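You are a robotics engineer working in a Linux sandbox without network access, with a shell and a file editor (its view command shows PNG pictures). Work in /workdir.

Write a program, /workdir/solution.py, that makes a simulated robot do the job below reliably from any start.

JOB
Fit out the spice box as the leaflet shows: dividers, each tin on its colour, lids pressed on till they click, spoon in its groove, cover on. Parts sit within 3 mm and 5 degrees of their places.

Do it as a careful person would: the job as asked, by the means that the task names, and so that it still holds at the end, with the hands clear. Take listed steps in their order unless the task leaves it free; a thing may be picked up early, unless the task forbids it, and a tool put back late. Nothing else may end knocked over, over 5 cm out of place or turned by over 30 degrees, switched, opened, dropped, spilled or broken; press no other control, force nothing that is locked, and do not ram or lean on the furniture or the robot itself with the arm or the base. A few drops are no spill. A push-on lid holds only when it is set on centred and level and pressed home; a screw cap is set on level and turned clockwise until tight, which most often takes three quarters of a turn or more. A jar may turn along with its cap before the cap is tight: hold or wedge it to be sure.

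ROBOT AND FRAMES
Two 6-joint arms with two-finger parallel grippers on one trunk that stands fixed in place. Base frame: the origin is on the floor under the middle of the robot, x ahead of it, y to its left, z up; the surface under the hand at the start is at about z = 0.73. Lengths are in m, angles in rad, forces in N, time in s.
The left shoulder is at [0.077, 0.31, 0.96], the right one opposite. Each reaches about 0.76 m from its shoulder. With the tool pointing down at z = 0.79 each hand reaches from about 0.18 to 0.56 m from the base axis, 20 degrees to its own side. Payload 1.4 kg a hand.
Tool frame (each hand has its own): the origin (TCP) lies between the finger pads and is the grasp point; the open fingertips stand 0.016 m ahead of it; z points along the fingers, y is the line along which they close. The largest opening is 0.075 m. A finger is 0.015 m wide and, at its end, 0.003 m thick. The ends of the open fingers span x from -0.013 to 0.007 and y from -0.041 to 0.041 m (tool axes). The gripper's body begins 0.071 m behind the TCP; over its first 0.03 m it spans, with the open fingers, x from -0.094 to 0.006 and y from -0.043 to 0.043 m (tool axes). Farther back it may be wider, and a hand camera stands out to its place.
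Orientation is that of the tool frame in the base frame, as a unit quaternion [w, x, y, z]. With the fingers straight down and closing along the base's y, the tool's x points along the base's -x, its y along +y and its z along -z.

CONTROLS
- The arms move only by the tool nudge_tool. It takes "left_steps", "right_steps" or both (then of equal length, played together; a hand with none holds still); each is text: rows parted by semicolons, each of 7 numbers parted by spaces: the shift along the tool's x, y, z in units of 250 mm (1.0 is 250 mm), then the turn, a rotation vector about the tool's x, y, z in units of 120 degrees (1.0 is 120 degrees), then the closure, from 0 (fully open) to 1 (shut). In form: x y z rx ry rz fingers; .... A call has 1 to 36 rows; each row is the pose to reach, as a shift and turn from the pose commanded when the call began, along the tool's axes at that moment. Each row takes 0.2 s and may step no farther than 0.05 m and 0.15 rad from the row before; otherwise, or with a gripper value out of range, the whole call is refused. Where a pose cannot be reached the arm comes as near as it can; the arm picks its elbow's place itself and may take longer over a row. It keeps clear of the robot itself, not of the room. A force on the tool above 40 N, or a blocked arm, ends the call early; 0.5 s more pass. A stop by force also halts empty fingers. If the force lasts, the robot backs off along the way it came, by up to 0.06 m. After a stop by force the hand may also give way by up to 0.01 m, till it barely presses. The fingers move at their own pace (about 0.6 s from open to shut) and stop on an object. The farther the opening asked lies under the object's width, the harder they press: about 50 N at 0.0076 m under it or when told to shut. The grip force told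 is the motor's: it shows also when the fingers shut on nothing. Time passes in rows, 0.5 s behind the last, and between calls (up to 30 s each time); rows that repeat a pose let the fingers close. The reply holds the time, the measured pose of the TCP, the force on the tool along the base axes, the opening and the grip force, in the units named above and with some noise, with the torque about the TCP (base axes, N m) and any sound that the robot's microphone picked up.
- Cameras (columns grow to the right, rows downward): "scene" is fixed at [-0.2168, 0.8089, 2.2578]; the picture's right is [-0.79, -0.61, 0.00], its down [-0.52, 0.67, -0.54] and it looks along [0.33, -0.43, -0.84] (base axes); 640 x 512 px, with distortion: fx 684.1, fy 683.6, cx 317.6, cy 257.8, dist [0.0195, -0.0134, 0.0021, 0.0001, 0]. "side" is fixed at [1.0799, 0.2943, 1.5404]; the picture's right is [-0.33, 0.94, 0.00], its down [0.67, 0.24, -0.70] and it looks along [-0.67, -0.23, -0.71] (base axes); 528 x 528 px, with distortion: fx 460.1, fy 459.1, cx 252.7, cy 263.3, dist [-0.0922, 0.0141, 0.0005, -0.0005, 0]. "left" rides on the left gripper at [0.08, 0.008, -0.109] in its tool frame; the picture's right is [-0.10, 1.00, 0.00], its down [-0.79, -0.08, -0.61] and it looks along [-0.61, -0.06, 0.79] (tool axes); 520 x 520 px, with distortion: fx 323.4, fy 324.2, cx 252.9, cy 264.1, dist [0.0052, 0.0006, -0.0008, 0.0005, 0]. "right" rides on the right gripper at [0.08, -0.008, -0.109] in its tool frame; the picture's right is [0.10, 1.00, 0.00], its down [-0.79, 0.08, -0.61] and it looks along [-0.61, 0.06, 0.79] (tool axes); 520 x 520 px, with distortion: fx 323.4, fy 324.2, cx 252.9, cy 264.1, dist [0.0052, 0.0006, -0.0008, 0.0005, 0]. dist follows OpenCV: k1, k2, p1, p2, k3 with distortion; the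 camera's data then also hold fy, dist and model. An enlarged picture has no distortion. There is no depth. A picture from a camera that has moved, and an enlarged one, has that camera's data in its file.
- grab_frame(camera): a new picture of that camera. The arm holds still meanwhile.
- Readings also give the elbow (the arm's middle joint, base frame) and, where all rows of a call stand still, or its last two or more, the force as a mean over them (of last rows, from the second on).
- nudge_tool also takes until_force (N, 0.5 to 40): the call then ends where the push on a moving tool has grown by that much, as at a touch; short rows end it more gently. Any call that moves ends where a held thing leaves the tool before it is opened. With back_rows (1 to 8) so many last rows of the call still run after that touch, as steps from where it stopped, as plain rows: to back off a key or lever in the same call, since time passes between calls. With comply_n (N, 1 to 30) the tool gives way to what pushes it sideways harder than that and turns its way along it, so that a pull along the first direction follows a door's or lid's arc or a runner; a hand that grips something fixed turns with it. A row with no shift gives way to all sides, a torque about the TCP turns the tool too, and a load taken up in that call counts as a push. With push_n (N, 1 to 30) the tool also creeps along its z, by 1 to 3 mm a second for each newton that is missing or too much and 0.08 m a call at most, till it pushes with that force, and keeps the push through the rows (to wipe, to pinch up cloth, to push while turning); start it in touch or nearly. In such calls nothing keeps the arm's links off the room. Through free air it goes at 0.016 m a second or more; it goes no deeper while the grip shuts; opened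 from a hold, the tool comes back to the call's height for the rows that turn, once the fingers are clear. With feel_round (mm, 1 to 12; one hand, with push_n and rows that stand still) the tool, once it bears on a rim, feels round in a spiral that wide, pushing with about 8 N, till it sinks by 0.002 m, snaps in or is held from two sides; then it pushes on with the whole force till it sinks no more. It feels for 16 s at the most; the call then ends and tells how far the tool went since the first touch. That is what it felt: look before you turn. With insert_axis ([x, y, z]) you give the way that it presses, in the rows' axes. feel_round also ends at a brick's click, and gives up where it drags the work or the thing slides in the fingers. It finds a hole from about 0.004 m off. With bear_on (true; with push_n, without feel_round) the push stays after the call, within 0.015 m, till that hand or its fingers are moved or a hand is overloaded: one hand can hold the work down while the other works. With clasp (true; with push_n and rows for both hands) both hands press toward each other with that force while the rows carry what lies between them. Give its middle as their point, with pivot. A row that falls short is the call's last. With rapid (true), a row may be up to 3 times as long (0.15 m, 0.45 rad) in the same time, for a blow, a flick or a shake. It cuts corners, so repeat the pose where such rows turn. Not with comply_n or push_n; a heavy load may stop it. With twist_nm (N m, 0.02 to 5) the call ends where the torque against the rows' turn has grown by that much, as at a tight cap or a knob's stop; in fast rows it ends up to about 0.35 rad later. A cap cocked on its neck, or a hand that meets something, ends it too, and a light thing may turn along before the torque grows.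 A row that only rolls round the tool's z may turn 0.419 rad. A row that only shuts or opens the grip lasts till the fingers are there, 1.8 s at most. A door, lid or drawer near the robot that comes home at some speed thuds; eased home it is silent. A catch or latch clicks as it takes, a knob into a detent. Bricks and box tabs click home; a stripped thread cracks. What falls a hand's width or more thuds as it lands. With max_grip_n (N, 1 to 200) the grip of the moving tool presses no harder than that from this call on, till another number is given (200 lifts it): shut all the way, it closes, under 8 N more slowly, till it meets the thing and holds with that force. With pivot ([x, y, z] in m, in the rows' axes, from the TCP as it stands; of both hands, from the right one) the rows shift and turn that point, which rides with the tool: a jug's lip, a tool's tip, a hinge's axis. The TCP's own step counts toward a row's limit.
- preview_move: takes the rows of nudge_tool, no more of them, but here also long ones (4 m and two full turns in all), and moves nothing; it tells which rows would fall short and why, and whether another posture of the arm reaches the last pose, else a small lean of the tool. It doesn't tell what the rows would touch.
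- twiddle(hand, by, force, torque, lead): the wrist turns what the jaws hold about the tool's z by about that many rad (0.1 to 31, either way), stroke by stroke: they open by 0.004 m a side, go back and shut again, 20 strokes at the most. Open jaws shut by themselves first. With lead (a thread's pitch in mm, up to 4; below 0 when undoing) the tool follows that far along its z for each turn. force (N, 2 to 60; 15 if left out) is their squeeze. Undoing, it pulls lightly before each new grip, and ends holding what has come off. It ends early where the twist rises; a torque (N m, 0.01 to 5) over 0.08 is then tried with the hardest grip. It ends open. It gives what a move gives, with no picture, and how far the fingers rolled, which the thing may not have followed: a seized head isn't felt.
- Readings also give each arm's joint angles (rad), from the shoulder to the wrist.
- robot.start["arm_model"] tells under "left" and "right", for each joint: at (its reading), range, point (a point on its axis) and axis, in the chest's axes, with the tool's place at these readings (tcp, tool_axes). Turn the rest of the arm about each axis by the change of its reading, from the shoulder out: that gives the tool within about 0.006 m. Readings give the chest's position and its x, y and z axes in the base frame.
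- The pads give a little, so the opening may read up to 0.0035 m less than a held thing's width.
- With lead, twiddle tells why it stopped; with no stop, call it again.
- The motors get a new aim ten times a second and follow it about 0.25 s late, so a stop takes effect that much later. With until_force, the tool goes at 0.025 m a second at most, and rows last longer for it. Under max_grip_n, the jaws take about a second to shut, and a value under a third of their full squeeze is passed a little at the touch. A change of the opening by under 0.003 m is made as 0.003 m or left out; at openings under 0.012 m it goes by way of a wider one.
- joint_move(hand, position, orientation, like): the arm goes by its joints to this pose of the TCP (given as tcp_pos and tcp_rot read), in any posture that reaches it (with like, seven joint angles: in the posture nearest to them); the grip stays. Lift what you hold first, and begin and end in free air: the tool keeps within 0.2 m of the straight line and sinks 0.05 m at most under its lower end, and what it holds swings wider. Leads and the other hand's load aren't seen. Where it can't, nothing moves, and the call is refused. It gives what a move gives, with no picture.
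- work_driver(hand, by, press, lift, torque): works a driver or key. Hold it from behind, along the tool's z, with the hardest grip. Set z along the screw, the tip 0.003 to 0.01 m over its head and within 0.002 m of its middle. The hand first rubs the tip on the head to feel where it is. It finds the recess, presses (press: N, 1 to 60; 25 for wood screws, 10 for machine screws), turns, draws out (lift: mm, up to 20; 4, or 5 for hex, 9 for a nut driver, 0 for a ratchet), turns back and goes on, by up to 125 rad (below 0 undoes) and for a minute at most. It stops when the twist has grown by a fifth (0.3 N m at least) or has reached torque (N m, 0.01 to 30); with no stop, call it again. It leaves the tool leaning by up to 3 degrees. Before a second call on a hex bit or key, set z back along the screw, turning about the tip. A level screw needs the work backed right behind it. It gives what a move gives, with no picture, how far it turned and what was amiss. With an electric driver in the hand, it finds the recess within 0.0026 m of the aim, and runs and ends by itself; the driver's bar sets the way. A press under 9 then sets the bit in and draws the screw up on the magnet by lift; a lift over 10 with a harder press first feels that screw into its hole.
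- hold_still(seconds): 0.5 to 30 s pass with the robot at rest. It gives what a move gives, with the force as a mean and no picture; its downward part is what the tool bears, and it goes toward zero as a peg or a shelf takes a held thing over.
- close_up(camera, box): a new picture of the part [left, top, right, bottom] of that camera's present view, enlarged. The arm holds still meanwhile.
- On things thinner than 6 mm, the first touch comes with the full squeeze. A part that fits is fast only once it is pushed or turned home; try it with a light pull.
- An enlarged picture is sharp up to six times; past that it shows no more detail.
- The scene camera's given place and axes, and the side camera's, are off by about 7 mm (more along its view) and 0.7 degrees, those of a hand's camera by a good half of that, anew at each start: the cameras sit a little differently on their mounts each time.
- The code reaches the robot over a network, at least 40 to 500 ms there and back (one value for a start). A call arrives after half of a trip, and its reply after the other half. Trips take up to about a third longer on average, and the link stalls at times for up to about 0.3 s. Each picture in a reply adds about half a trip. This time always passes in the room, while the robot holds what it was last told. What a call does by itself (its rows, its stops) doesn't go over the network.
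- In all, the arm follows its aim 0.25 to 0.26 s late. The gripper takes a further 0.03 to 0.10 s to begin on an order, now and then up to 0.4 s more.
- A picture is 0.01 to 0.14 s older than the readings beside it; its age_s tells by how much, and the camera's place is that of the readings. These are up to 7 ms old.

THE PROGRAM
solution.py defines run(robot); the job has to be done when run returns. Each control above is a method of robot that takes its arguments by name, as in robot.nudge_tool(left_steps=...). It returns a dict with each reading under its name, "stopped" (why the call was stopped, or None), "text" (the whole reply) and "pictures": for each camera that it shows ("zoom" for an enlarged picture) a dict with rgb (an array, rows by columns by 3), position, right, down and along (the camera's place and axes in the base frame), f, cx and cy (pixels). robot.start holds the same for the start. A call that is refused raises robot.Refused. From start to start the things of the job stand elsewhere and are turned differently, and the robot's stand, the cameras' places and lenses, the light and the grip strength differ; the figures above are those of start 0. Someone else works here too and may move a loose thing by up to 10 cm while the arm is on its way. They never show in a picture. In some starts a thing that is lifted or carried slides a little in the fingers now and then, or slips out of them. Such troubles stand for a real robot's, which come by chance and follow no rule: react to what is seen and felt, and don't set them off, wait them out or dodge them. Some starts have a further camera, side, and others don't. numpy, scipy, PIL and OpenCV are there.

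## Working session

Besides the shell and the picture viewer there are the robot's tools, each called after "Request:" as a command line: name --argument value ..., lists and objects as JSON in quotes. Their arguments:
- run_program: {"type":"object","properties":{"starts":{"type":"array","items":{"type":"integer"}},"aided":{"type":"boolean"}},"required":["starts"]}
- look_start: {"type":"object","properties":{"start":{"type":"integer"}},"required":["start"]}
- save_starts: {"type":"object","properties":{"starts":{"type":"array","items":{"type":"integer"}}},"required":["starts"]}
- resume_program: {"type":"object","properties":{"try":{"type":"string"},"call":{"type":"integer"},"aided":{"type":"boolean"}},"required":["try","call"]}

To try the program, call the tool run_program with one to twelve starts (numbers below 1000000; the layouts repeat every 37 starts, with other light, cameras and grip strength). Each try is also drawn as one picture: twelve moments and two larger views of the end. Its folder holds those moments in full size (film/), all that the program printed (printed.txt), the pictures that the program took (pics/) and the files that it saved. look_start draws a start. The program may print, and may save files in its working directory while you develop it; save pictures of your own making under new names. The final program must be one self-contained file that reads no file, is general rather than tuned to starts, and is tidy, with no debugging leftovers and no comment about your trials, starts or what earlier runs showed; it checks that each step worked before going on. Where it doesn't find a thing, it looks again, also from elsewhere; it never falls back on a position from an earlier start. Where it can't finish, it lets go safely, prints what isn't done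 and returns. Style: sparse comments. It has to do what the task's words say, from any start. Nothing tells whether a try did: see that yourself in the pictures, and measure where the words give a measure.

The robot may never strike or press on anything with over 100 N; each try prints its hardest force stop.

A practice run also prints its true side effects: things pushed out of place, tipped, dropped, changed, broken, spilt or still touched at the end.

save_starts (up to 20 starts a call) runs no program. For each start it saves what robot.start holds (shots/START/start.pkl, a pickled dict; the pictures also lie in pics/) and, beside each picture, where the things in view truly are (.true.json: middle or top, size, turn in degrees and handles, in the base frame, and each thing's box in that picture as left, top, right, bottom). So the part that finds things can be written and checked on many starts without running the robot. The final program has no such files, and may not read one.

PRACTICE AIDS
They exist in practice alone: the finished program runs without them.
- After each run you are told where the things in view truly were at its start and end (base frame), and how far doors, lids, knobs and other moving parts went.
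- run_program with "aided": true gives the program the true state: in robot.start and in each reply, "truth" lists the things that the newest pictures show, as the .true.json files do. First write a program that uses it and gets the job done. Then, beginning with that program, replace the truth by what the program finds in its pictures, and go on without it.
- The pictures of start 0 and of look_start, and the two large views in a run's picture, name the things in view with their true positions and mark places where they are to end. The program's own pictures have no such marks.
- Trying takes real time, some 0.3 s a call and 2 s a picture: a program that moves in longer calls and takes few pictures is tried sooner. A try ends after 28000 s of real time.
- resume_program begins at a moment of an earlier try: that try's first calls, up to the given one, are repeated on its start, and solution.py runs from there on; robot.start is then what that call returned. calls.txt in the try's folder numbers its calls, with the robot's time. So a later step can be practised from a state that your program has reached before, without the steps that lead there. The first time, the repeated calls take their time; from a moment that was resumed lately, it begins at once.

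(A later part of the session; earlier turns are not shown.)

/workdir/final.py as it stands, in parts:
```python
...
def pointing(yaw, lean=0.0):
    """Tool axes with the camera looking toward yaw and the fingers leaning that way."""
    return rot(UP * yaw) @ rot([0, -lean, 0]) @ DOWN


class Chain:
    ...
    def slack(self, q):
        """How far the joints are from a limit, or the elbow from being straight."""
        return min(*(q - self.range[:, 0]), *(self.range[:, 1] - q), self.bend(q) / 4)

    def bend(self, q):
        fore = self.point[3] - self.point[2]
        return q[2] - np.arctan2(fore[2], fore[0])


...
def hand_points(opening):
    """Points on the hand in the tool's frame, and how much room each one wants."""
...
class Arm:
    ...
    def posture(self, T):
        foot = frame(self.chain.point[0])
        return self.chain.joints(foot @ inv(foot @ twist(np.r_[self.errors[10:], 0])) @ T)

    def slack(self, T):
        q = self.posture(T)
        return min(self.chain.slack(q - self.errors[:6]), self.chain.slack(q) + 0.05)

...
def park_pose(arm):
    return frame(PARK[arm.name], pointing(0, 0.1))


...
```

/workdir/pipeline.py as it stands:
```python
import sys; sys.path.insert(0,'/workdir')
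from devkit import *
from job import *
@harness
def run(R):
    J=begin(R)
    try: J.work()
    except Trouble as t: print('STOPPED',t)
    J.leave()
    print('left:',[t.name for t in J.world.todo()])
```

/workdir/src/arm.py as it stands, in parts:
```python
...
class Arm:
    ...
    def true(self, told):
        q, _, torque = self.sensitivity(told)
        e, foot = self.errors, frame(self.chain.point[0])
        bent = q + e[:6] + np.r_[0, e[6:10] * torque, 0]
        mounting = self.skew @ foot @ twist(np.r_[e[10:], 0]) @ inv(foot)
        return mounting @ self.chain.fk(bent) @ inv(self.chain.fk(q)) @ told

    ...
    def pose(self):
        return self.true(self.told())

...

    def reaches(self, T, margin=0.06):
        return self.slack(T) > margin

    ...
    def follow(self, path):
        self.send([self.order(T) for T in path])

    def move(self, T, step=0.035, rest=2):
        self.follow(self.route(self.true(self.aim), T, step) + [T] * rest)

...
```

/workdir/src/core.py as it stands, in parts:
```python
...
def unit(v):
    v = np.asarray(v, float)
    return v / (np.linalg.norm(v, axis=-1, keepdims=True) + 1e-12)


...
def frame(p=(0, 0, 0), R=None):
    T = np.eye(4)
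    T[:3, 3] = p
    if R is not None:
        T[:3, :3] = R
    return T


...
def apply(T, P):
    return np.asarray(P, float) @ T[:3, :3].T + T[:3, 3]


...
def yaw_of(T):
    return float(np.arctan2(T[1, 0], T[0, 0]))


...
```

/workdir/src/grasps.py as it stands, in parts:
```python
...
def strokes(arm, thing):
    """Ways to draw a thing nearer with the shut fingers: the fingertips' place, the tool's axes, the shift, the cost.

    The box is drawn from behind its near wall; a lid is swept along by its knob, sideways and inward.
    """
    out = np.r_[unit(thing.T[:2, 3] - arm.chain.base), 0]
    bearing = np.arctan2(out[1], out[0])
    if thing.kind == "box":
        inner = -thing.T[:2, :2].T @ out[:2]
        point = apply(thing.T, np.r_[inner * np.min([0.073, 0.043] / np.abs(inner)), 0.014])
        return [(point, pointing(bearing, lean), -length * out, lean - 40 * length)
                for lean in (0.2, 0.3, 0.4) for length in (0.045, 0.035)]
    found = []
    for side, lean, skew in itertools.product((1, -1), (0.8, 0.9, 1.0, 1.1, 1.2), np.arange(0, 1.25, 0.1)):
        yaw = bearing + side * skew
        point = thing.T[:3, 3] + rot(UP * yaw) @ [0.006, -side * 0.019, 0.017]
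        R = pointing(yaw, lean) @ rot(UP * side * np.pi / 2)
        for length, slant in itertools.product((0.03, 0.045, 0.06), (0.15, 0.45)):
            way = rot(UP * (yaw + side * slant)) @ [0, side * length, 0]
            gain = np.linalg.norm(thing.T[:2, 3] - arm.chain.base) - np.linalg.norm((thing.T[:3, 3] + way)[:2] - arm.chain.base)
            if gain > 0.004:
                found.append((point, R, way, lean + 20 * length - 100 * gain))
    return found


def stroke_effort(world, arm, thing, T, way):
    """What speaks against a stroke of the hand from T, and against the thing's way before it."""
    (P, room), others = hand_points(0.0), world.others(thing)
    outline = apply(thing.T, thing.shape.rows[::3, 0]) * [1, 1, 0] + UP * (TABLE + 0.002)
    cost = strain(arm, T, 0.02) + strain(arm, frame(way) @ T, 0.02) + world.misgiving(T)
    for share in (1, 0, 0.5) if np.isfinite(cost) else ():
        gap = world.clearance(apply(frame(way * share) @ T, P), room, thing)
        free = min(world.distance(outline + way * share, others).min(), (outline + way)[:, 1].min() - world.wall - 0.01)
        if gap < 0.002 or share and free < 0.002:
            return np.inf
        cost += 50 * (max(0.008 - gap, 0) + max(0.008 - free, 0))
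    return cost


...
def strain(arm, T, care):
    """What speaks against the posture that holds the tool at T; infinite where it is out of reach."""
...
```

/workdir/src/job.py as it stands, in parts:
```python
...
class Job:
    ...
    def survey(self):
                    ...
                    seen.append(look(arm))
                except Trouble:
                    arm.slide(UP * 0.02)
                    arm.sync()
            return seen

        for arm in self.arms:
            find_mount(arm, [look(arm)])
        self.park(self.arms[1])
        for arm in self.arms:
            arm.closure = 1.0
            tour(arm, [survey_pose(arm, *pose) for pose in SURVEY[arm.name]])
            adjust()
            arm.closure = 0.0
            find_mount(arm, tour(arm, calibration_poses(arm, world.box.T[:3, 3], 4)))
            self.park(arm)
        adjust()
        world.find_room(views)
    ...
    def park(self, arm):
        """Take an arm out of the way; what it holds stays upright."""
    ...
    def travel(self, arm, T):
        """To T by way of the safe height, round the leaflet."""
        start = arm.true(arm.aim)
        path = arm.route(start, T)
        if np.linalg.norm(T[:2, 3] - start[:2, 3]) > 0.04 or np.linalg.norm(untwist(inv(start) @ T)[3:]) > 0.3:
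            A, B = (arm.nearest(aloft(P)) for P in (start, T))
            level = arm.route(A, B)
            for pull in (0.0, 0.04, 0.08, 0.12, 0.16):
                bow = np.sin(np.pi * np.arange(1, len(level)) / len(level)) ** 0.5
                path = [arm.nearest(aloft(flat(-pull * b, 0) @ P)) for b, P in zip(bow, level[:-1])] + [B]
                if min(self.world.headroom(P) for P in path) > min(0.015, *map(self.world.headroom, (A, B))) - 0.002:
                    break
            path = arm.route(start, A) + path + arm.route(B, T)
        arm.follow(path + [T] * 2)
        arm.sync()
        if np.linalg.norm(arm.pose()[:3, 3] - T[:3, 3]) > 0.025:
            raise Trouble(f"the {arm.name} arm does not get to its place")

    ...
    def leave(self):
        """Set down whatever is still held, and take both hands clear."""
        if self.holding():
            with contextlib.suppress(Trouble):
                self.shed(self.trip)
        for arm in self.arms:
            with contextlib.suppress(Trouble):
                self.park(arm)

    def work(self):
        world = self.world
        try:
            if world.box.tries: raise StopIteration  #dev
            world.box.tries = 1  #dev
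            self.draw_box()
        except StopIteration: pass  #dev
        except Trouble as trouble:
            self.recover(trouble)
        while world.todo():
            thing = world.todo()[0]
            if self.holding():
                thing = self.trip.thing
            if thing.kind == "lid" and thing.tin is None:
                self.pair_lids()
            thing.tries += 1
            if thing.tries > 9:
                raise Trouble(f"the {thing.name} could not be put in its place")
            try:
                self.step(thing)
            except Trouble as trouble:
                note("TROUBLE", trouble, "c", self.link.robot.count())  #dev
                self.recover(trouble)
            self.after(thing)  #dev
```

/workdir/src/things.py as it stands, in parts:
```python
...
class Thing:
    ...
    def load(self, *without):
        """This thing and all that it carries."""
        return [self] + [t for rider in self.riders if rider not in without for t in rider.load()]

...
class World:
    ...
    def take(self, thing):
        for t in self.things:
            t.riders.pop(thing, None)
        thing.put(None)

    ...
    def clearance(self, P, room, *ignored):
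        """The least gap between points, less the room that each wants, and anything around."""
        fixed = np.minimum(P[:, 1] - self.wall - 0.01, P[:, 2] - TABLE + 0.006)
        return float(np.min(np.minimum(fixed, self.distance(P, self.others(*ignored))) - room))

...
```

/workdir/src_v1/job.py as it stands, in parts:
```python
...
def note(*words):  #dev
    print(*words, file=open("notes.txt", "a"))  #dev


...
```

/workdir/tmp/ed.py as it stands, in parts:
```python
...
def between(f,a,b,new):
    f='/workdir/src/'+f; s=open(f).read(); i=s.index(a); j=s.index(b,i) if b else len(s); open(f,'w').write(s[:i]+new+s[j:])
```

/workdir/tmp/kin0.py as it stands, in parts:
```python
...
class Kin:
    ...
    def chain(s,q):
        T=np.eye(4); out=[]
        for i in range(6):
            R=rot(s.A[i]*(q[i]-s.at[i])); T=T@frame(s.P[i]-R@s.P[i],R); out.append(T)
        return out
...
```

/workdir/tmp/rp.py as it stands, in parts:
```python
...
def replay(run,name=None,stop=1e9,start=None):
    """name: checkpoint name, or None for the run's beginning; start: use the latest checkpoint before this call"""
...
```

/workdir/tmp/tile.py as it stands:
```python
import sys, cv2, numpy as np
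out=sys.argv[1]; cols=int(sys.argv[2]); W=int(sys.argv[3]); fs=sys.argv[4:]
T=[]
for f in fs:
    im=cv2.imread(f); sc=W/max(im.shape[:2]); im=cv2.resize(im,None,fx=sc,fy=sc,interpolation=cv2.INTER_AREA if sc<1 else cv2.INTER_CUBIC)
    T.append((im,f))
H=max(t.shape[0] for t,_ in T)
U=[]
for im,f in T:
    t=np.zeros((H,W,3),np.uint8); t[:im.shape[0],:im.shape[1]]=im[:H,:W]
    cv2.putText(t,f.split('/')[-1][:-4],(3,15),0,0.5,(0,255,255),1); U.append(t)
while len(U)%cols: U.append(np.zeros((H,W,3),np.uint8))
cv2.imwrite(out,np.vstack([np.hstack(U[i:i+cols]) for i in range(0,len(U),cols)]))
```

```bash
cd /workdir; for s in 11 13 17; do echo == $s; cat runs/040_start$s/notes.txt | cut -c1-170; done; ./py -c "
import pickle
s=pickle.load(open('shots/23/start.pkl','rb')); print(s['right_tcp_pos'],s['right_tcp_rot'],s['right_joint angles'])
import glob
for f in sorted(glob.glob('shots/*/start.pkl'),key=lambda f:int(f.split('/')[1])):
    s=pickle.load(open(f,'rb')); print(f.split('/')[1],s['left_tcp_pos'],s['right_tcp_pos'],round(s['left_joint angles'][4],2),round(s['right_joint angles'][4],2))
"
```

```text
== 11
survey ['rac62', 'red60', 'yel52', 'gre59', 'blu70', 'bla52', 'pur57', 'lid87', 'lid86', 'lid85', 'lid78', 'lid70', 'lid65', 'spo83', 'cov44']
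lid draw 0.7191340603051153 -0.04356829026295905 63.02535746439056 -33.2 50.0 0.0 0.0 0.0 0.0 0.421487849102539
 seen 0.86/86 -1.8 -1.7 -1.0 -0.1 0.0 -0.0 c 43
 seen 0.85/74 -0.4 -0.9 -0.0 0.0 0.0 -0.0 c 45
 trim 2 0.4 0.1 1.0 0.2
  peek down 0.87 tip beyond 4.6 side 19.8 z 14.2 moved 0.9 0.7 1.6 -0.0 -0.0 0.0 c 48
  peek end 0.15 tip beyond -9.9 side 5.6 z 8.6 moved -19.5 37.9 1.3 0.0 -0.0 0.0 c 50
 drawn 1.8 -6.8 1.0 1.0 0.5 -0.4 [9.4, -0.6, -5.0]
 find lid 0 2 0.82 c 56
lid draw 0.713002720195448 -0.25651571468635737 63.02535746439056 -33.7 49.6 0.0 0.0 0.0 0.0 0.5269363044792887
 seen 0.85/85 0.4 -2.7 -3.3 -0.1 0.0 -0.0 c 58
 seen 0.84/79 -0.3 2.5 -0.2 0.0 0.0 -0.0 c 60
 trim 2 0.4 0.2 -0.8 0.2
  peek down 0.81 tip beyond 5.1 side 18.1 z 15.7 moved 0.3 -0.6 2.0 0.0 0.0 -0.0 c 63
  peek end 0.17 tip beyond -9.1 side 3.2 z 10.4 moved -20.8 37.1 1.9 0.0 -0.1 -0.0 c 65
 drawn 0.1 -8.0 0.3 1.1 0.4 -0.4 [8.4, -0.4, -4.9]
 find lid 0 2 0.81 c 71
lid draw 0.7090472841621228 0.007066357741891016 63.02535746439056 -29.2 34.2 0.0 0.0 0.0 0.0 0.4067971451098662
 seen 0.83/85 1.6 0.3 -2.3 -0.0 0.0 -0.0 c 73
 seen 0.77/74 0.8 2.2 -0.4 0.0 -0.0 0.0 c 75
 trim 2 0.6 0.2 0.2 0.1
  peek down 0.81 tip beyond 5.3 side 18.6 z 16.1 moved -0.2 -0.0 0.6 0.0 0.0 -0.0 c 78
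  peek end 0.84 tip beyond -13.2 side -6.2 z 11.0 moved -7.2 16.7 1.5 -0.0 -0.1 -0.0 c 80
 drawn 0.3 -1.7 0.7 -0.4 0.2 -0.2 [9.5, -1.6, -3.6]
 find lid 0 2 0.81 c 86
lid draw 0.7061239030097052 0.24552872592645858 51.56620156177409 -21.6 -56.0 0.0 0.0 0.0 0.0 0.449457211901951
 seen 0.89/95 -0.0 -3.1 -1.6 0.0 -0.0 -0.0 c 88
 seen 0.76/67 1.4 2.2 -1.0 -0.0 0.0 0.0 c 90
 trim 1 -0.2 0.3 -0.8 -0.2
  peek down 0.75 tip beyond 6.8 side 19.1 z 17.9 moved -0.3 -0.3 -0.1 -0.0 -0.0 0.0 c 92
  peek end 0.16 tip beyond -19.1 side -8.9 z 11.7 moved -0.5 -25.2 0.4 -0.0 0.0 0.0 c 94
 drawn 0.0 4.0 0.4 -0.6 0.5 0.3 [9.0, 1.0, -2.9]
 find lid 0 2 0.82 c 100
lid draw 0.7362967848299609 inf 45.836623610465864 -59.0 -10.9 0.0 0.0 0.0 0.0 False
== 13
survey ['rac61', 'red54', 'yel53', 'gre63', 'blu51', 'bla45', 'pur56', 'lid90', 'lid88', 'lid88', 'lid85', 'lid77', 'lid63', 'spo72', 'cov40']
lid draw 0.7414438855794919 inf 45.836623610465864 -57.4 -17.5 0.0 0.0 0.0 0.0 False
== 17
survey ['rac63', 'red68', 'yel67', 'gre62', 'blu58', 'bla50', 'pur51', 'lid94', 'lid89', 'lid89', 'lid86', 'lid79', 'lid77', 'spo87', 'cov64']
lid draw 0.660894846370416 -1.9923602223464747 51.56620156177409 -33.1 -50.1 0.0 0.0 0.0 0.0 0.5424156694941957
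 seen 0.93/99 0.7 -1.9 -0.3 0.0 -0.1 -0.0 c 43
 seen 0.80/70 -0.8 1.7 -0.2 -0.0 -0.0 0.0 c 45
 trim 0 -0.7 1.7 1.0 0.2
  peek down 0.80 tip beyond 6.8 side 17.4 z 16.0 moved 0.0 0.0 -0.0 -0.0 -0.0 0.0 c 46
  peek end 0.48 tip beyond -11.8 side -10.3 z 12.8 moved -9.6 -25.6 0.2 0.0 0.1 0.0 c 48
 drawn 0.8 1.9 1.1 -0.3 0.5 0.4 [7.3, 3.9, -3.5]
 find lid 0 2 0.80 c 54
[0.2976, -0.2599, 1.024] [0.003, -0.003, 1.0, 0.004] [0.138, 0.054, 0.0, 1.593, 1.487, 1.564, 0.133]
0 [0.2707, 0.4462, 0.9893] [0.2995, -0.1474, 0.9929] 1.37 1.38
1 [0.3221, 0.0862, 0.9567] [0.3504, -0.1821, 0.9565] 1.29 1.27
2 [0.291, 0.4102, 0.9532] [0.3367, -0.2057, 0.9553] 1.22 1.24
3 [0.2997, 0.3891, 0.951] [0.3055, -0.2516, 1.0172] 1.22 1.46
4 [0.2637, 0.0717, 1.0156] [0.3539, -0.1755, 0.9553] 1.48 1.27
5 [0.2651, 0.0739, 0.9858] [0.3265, -0.2226, 0.9561] 1.36 1.23
6 [0.2925, 0.4051, 0.9517] [0.3358, -0.2088, 0.9553] 1.22 1.24
7 [0.3088, 0.1336, 0.9551] [0.3364, -0.2066, 0.9551] 1.24 1.24
8 [0.2855, 0.4197, 0.9534] [0.3436, -0.2718, 0.955] 1.22 1.24
9 [0.2816, 0.4242, 0.9536] [0.3585, -0.2662, 0.9553] 1.22 1.25
10 [0.3576, 0.1665, 0.9554] [0.26, -0.0835, 0.9888] 1.28 1.36
11 [0.3182, 0.1021, 0.9564] [0.2855, -0.1737, 1.0007] 1.27 1.4
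12 [0.262, 0.4542, 1.0045] [0.3475, -0.1878, 0.9562] 1.42 1.26
13 [0.2707, 0.4459, 0.9542] [0.3106, -0.1253, 1.004] 1.23 1.45
14 [0.2637, 0.0711, 0.9999] [0.3588, -0.1686, 0.9554] 1.42 1.28
15 [0.343, 0.4987, 0.9529] [0.2826, -0.1777, 1.0143] 1.29 1.45
16 [0.268, 0.0612, 1.004] [0.3086, -0.2469, 0.978] 1.45 1.31
17 [0.2731, 0.4424, 0.9549] [0.3367, -0.2066, 0.9562] 1.23 1.24
18 [0.2674, 0.056, 0.9806] [0.3327, -0.2137, 0.989] 1.36 1.37
19 [0.2651, 0.0674, 0.9989] [0.2738, -0.1915, 1.024] 1.42 1.49
20 [0.3112, 0.1214, 0.9562] [0.3019, -0.1431, 0.9783] 1.25 1.32
21 [0.3242, 0.0798, 0.9566] [0.2932, -0.1597, 1.0153] 1.3 1.46
22 [0.302, 0.1421, 0.9806] [0.2674, -0.0611, 0.9948] 1.33 1.41
23 [0.2932, 0.4063, 0.9869] [0.2976, -0.2599, 1.024] 1.36 1.49
24 [0.3166, 0.1112, 0.9551] [0.3335, -0.2118, 0.955] 1.26 1.24
25 [0.3206, 0.0939, 0.9553] [0.3197, -0.2329, 0.9821] 1.28 1.33
26 [0.3271, 0.0731, 0.9551] [0.3322, -0.2142, 0.955] 1.31 1.23
27 [0.3333, 0.5166, 0.9548] [0.2583, -0.0906, 1.0164] 1.3 1.47
28 [0.2754, 0.4386, 0.9538] [0.2854, -0.1737, 0.996] 1.23 1.38
29 [0.27, 0.442, 0.979] [0.3093, -0.1294, 0.9975] 1.32 1.42
30 [0.3154, 0.1098, 0.9554] [0.3566, -0.1694, 0.9556] 1.26 1.28
31 [0.312, 0.1191, 0.9562] [0.3578, -0.1683, 0.9567] 1.26 1.28
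32 [0.2554, 0.0962, 1.0055] [0.3096, -0.129, 0.9559] 1.42 1.25
33 [0.3229, 0.0906, 0.9563] [0.295, -0.1557, 0.9764] 1.29 1.31
34 [0.2921, 0.407, 0.9526] [0.3091, -0.2455, 1.0055] 1.22 1.42
35 [0.3244, 0.0797, 0.9556] [0.3363, -0.2077, 0.9554] 1.3 1.24
36 [0.2739, 0.4413, 0.9555] [0.3531, -0.1777, 0.9563] 1.23 1.27
37 [0.2709, 0.4465, 0.9829] [0.3421, -0.1977, 0.9553] 1.34 1.25
38 [0.3256, 0.0824, 0.9562] [0.3334, -0.2122, 0.987] 1.3 1.36
39 [0.2908, 0.4095, 0.9529] [0.3119, -0.2426, 0.9549] 1.22 1.22
```

```bash
cd /workdir && cat > tmp/t2.py <<'EOF'
from tmp.rp import *
for s in (11,13):
    J=replay('040_start%d'%s,'S'); W=J.world; a=J.arms[1]
    r=lambda t:np.linalg.norm(t.T[:2,3]-a.chain.base)
    l=max(W.lids,key=r); print(s,l.T[:3,3]*1e3,r(l),'leaflet',W.leaflet.T[:3,3]*1e3,np.degrees(yaw_of(W.leaflet.T)),'foot',a.errors[10:13]*1e3,'wall',W.wall, [np.round(x.T[:2,3]*1e3) for x in W.lids])
    for t in W.dividers+W.tins+[x for x in W.lids if x is not l]: W.take(t)
    for lean in (1.0,1.1,1.2):
      for side in (1,-1):
       for skew in (-.1,0,.1):
        out=unit(l.T[:2,3]-a.chain.base); yaw=np.arctan2(out[1],out[0])+side*skew
        p=l.T[:3,3]+rot(UP*yaw)@[.006,-side*.019,.017]; R=pointing(yaw,lean)@rot(UP*side*np.pi/2); T=frame(p-R@TIP,R)
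        P,room=hand_points(0.); way=rot(UP*yaw)@[0,side*.05,0]
        print(lean,side,skew,'bend %.2f slack %.3f strain %.2f gap %.1f %.1f'%(a.chain.bend(a.posture(T)),a.slack(T),strain(a,T,.02),1e3*W.clearance(apply(T,P),room,l),1e3*W.clearance(apply(frame(way)@T,P),room,l)),stroke_effort(W,a,l,T,way))
EOF
./py tmp/t2.py; ./py tmp/tile.py tmp/a.png 3 1500 runs/040_start11/d004[3589].png runs/040_start11/d0050.png runs/040_start11/d0078.png runs/040_start11/d0080.png
```

```text
11 [ 786.6 -180.8  730. ] 0.7362967848299609 leaflet [696. 108. 730.] -2.2918311805232885 foot [-5.2  1.6 -2.2] wall -0.48399999999999954 [array([ 561., -172.]), array([548., -83.]), array([ 529., -363.]), array([ 687., -193.]), array([ 787., -181.]), array([ 779., -274.])]
1.0 1 -0.1 bend 0.17 slack 0.046 strain inf gap 17.5 17.8 inf
1.0 1 0 bend 0.00 slack 0.004 strain inf gap 20.6 20.6 inf
1.0 1 0.1 bend 0.00 slack 0.004 strain inf gap 20.6 20.6 inf
1.0 -1 -0.1 bend 0.19 slack 0.052 strain 1.39 gap 3.1 15.8 inf
1.0 -1 0 bend 0.00 slack 0.004 strain inf gap -5.0 9.8 inf
1.0 -1 0.1 bend 0.00 slack 0.004 strain inf gap -7.4 4.7 inf
1.1 1 -0.1 bend 0.41 slack 0.106 strain 0.55 gap 15.1 15.1 inf
1.1 1 0 bend 0.24 slack 0.064 strain 1.27 gap 15.1 15.1 inf
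1.1 1 0.1 bend 0.00 slack 0.004 strain inf gap 15.1 15.1 inf
1.1 -1 -0.1 bend 0.42 slack 0.108 strain 0.51 gap 4.9 15.1 1.6633085803145216
1.1 -1 0 bend 0.26 slack 0.069 strain 1.23 gap -2.8 12.5 inf
1.1 -1 0.1 bend 0.00 slack 0.004 strain inf gap -11.4 5.5 inf
1.2 1 -0.1 bend 0.50 slack 0.129 strain 0.33 gap 5.4 5.4 inf
1.2 1 0 bend 0.38 slack 0.098 strain 0.71 gap 5.4 5.4 inf
1.2 1 0.1 bend 0.06 slack 0.018 strain inf gap 5.4 5.4 inf
1.2 -1 -0.1 bend 0.51 slack 0.130 strain 0.32 gap -0.7 5.4 inf
1.2 -1 0 bend 0.39 slack 0.101 strain 0.63 gap -1.5 5.4 inf
1.2 -1 0.1 bend 0.12 slack 0.034 strain inf gap -10.1 5.4 inf
13 [764.4 -68.5 729.8] 0.7414438855794919 leaflet [656. 220. 730.] -6.875493541569878 foot [-12.2  -0.3  -1. ] wall -0.4279999999999995 [array([517., -34.]), array([ 395., -350.]), array([ 484., -205.]), array([ 599., -159.]), array([764., -69.]), array([ 667., -283.])]
1.0 1 -0.1 bend 0.00 slack 0.004 strain inf gap -1.5 -3.4 inf
1.0 1 0 bend 0.00 slack 0.004 strain inf gap 8.7 6.6 inf
1.0 1 0.1 bend 0.00 slack 0.004 strain inf gap 19.5 14.5 inf
1.0 -1 -0.1 bend 0.00 slack 0.004 strain inf gap -7.4 19.1 inf
1.0 -1 0 bend 0.00 slack 0.004 strain inf gap -15.2 12.4 inf
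1.0 -1 0.1 bend 0.00 slack 0.004 strain inf gap -22.5 6.1 inf
1.1 1 -0.1 bend 0.00 slack 0.004 strain inf gap 3.7 -0.2 inf
1.1 1 0 bend 0.00 slack 0.004 strain inf gap 14.8 7.4 inf
1.1 1 0.1 bend 0.00 slack 0.004 strain inf gap 14.9 14.9 inf
1.1 -1 -0.1 bend 0.00 slack 0.004 strain inf gap -7.1 14.9 inf
1.1 -1 0 bend 0.00 slack 0.004 strain inf gap -13.5 14.9 inf
1.1 -1 0.1 bend 0.00 slack 0.004 strain inf gap -19.1 8.8 inf
1.2 1 -0.1 bend 0.27 slack 0.071 strain 1.22 gap 4.8 0.4 inf
1.2 1 0 bend 0.00 slack 0.004 strain inf gap 5.2 4.9 inf
1.2 1 0.1 bend 0.00 slack 0.004 strain inf gap 5.2 5.2 inf
1.2 -1 -0.1 bend 0.28 slack 0.075 strain 1.20 gap -4.1 5.2 inf
1.2 -1 0 bend 0.00 slack 0.004 strain inf gap -14.7 5.2 inf
1.2 -1 0.1 bend 0.00 slack 0.004 strain inf gap -20.0 5.2 inf
```

View /workdir/tmp/a.png

```text
read_image /workdir/tmp/a.png failed: ret.returncode=1, ret.stderr=b'convert: the picture is 4500x3000 pixels; each side may be at most 4096\n'
```

```bash
cd /workdir && cat > tmp/e1.py <<'EOF'
from tmp.ed import *
sub('job.py','        self.park(self.arms[1])\n','        with contextlib.suppress(Trouble):\n            self.arms[1].move(park_pose(self.arms[1]))\n')
between('grasps.py','    for side, lean, skew in itertools','def stroke_effort','''    for side, lean, skew in itertools.product((1, -1), (0.8, 0.9, 1.0, 1.1, 1.2), np.arange(-0.1, 1.25, 0.05)):
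        yaw = bearing + side * skew
        point = thing.T[:3, 3] + rot(UP * yaw) @ [0.007, -side * 0.019, 0.017]
        R = pointing(yaw, lean) @ rot(UP * side * np.pi / 2)
        for length in (0.03, 0.045, 0.06):
            way = rot(UP * (yaw + side * 0.14)) @ [0, side * length, 0]
            gain = arm.span(thing.T) - arm.span(frame(way) @ thing.T)
            found.append((point, R, way, lean - 200 * gain))
    return found


''')
sub('arm.py','    def reaches(self','''    def span(self, T):
        """How far T is from the shoulder, seen from above."""
        return float(np.linalg.norm(T[:2, 3] - self.chain.base))

    def reaches(self''')
sub('job.py','''        start = arm.true(arm.aim)
        arm.follow([frame(way * share) @ start for share in np.linspace(0, 1, 21)[1:]])
''','''        start, height, sag = arm.true(arm.aim), arm.pose()[2, 3], 0.0
        for shares in np.split(np.linspace(0, 1, 21)[1:], 4):
            arm.follow([frame(way * share + UP * sag) @ start for share in shares])
            sag += 0.7 * np.clip(height - arm.pose()[2, 3], -0.004, 0.004)
            note("   sag %.1f" % (sag * 1e3))  #dev
''')
sub('job.py','thing.tries > 9','thing.tries > 14')
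EOF
./py tmp/e1.py; cp pipeline.py solution.py; ./py tmp/tile.py tmp/a.png 3 500 runs/040_start11/d004[358].png runs/040_start11/d0050.png runs/040_start11/d0078.png runs/040_start11/d0080.png; time ./py dry.py 0 2>&1 | tail -5
```

```text
0 left: []
lon:Lf5 sho:Lf20 sho:Lf15 red:Rr5 red:Lf25 yel:Lf20 gre:Lf20 blu:Lf15 bla:Rr5 bla:Lf10 pur:Rr5 pur:Lf10 lid:Rr5 lid:Lf5 lid:Lf15 lid:Rr10 lid:Lf25 lid:Lf30 lid:Rr25 lid:Lf20 lid:Rr40 lid:Lf20 spo:Lf0 spo:Li0 cov:Lf0 67s
real	1m7.577s
user	1m7.252s
sys	0m0.274s
```

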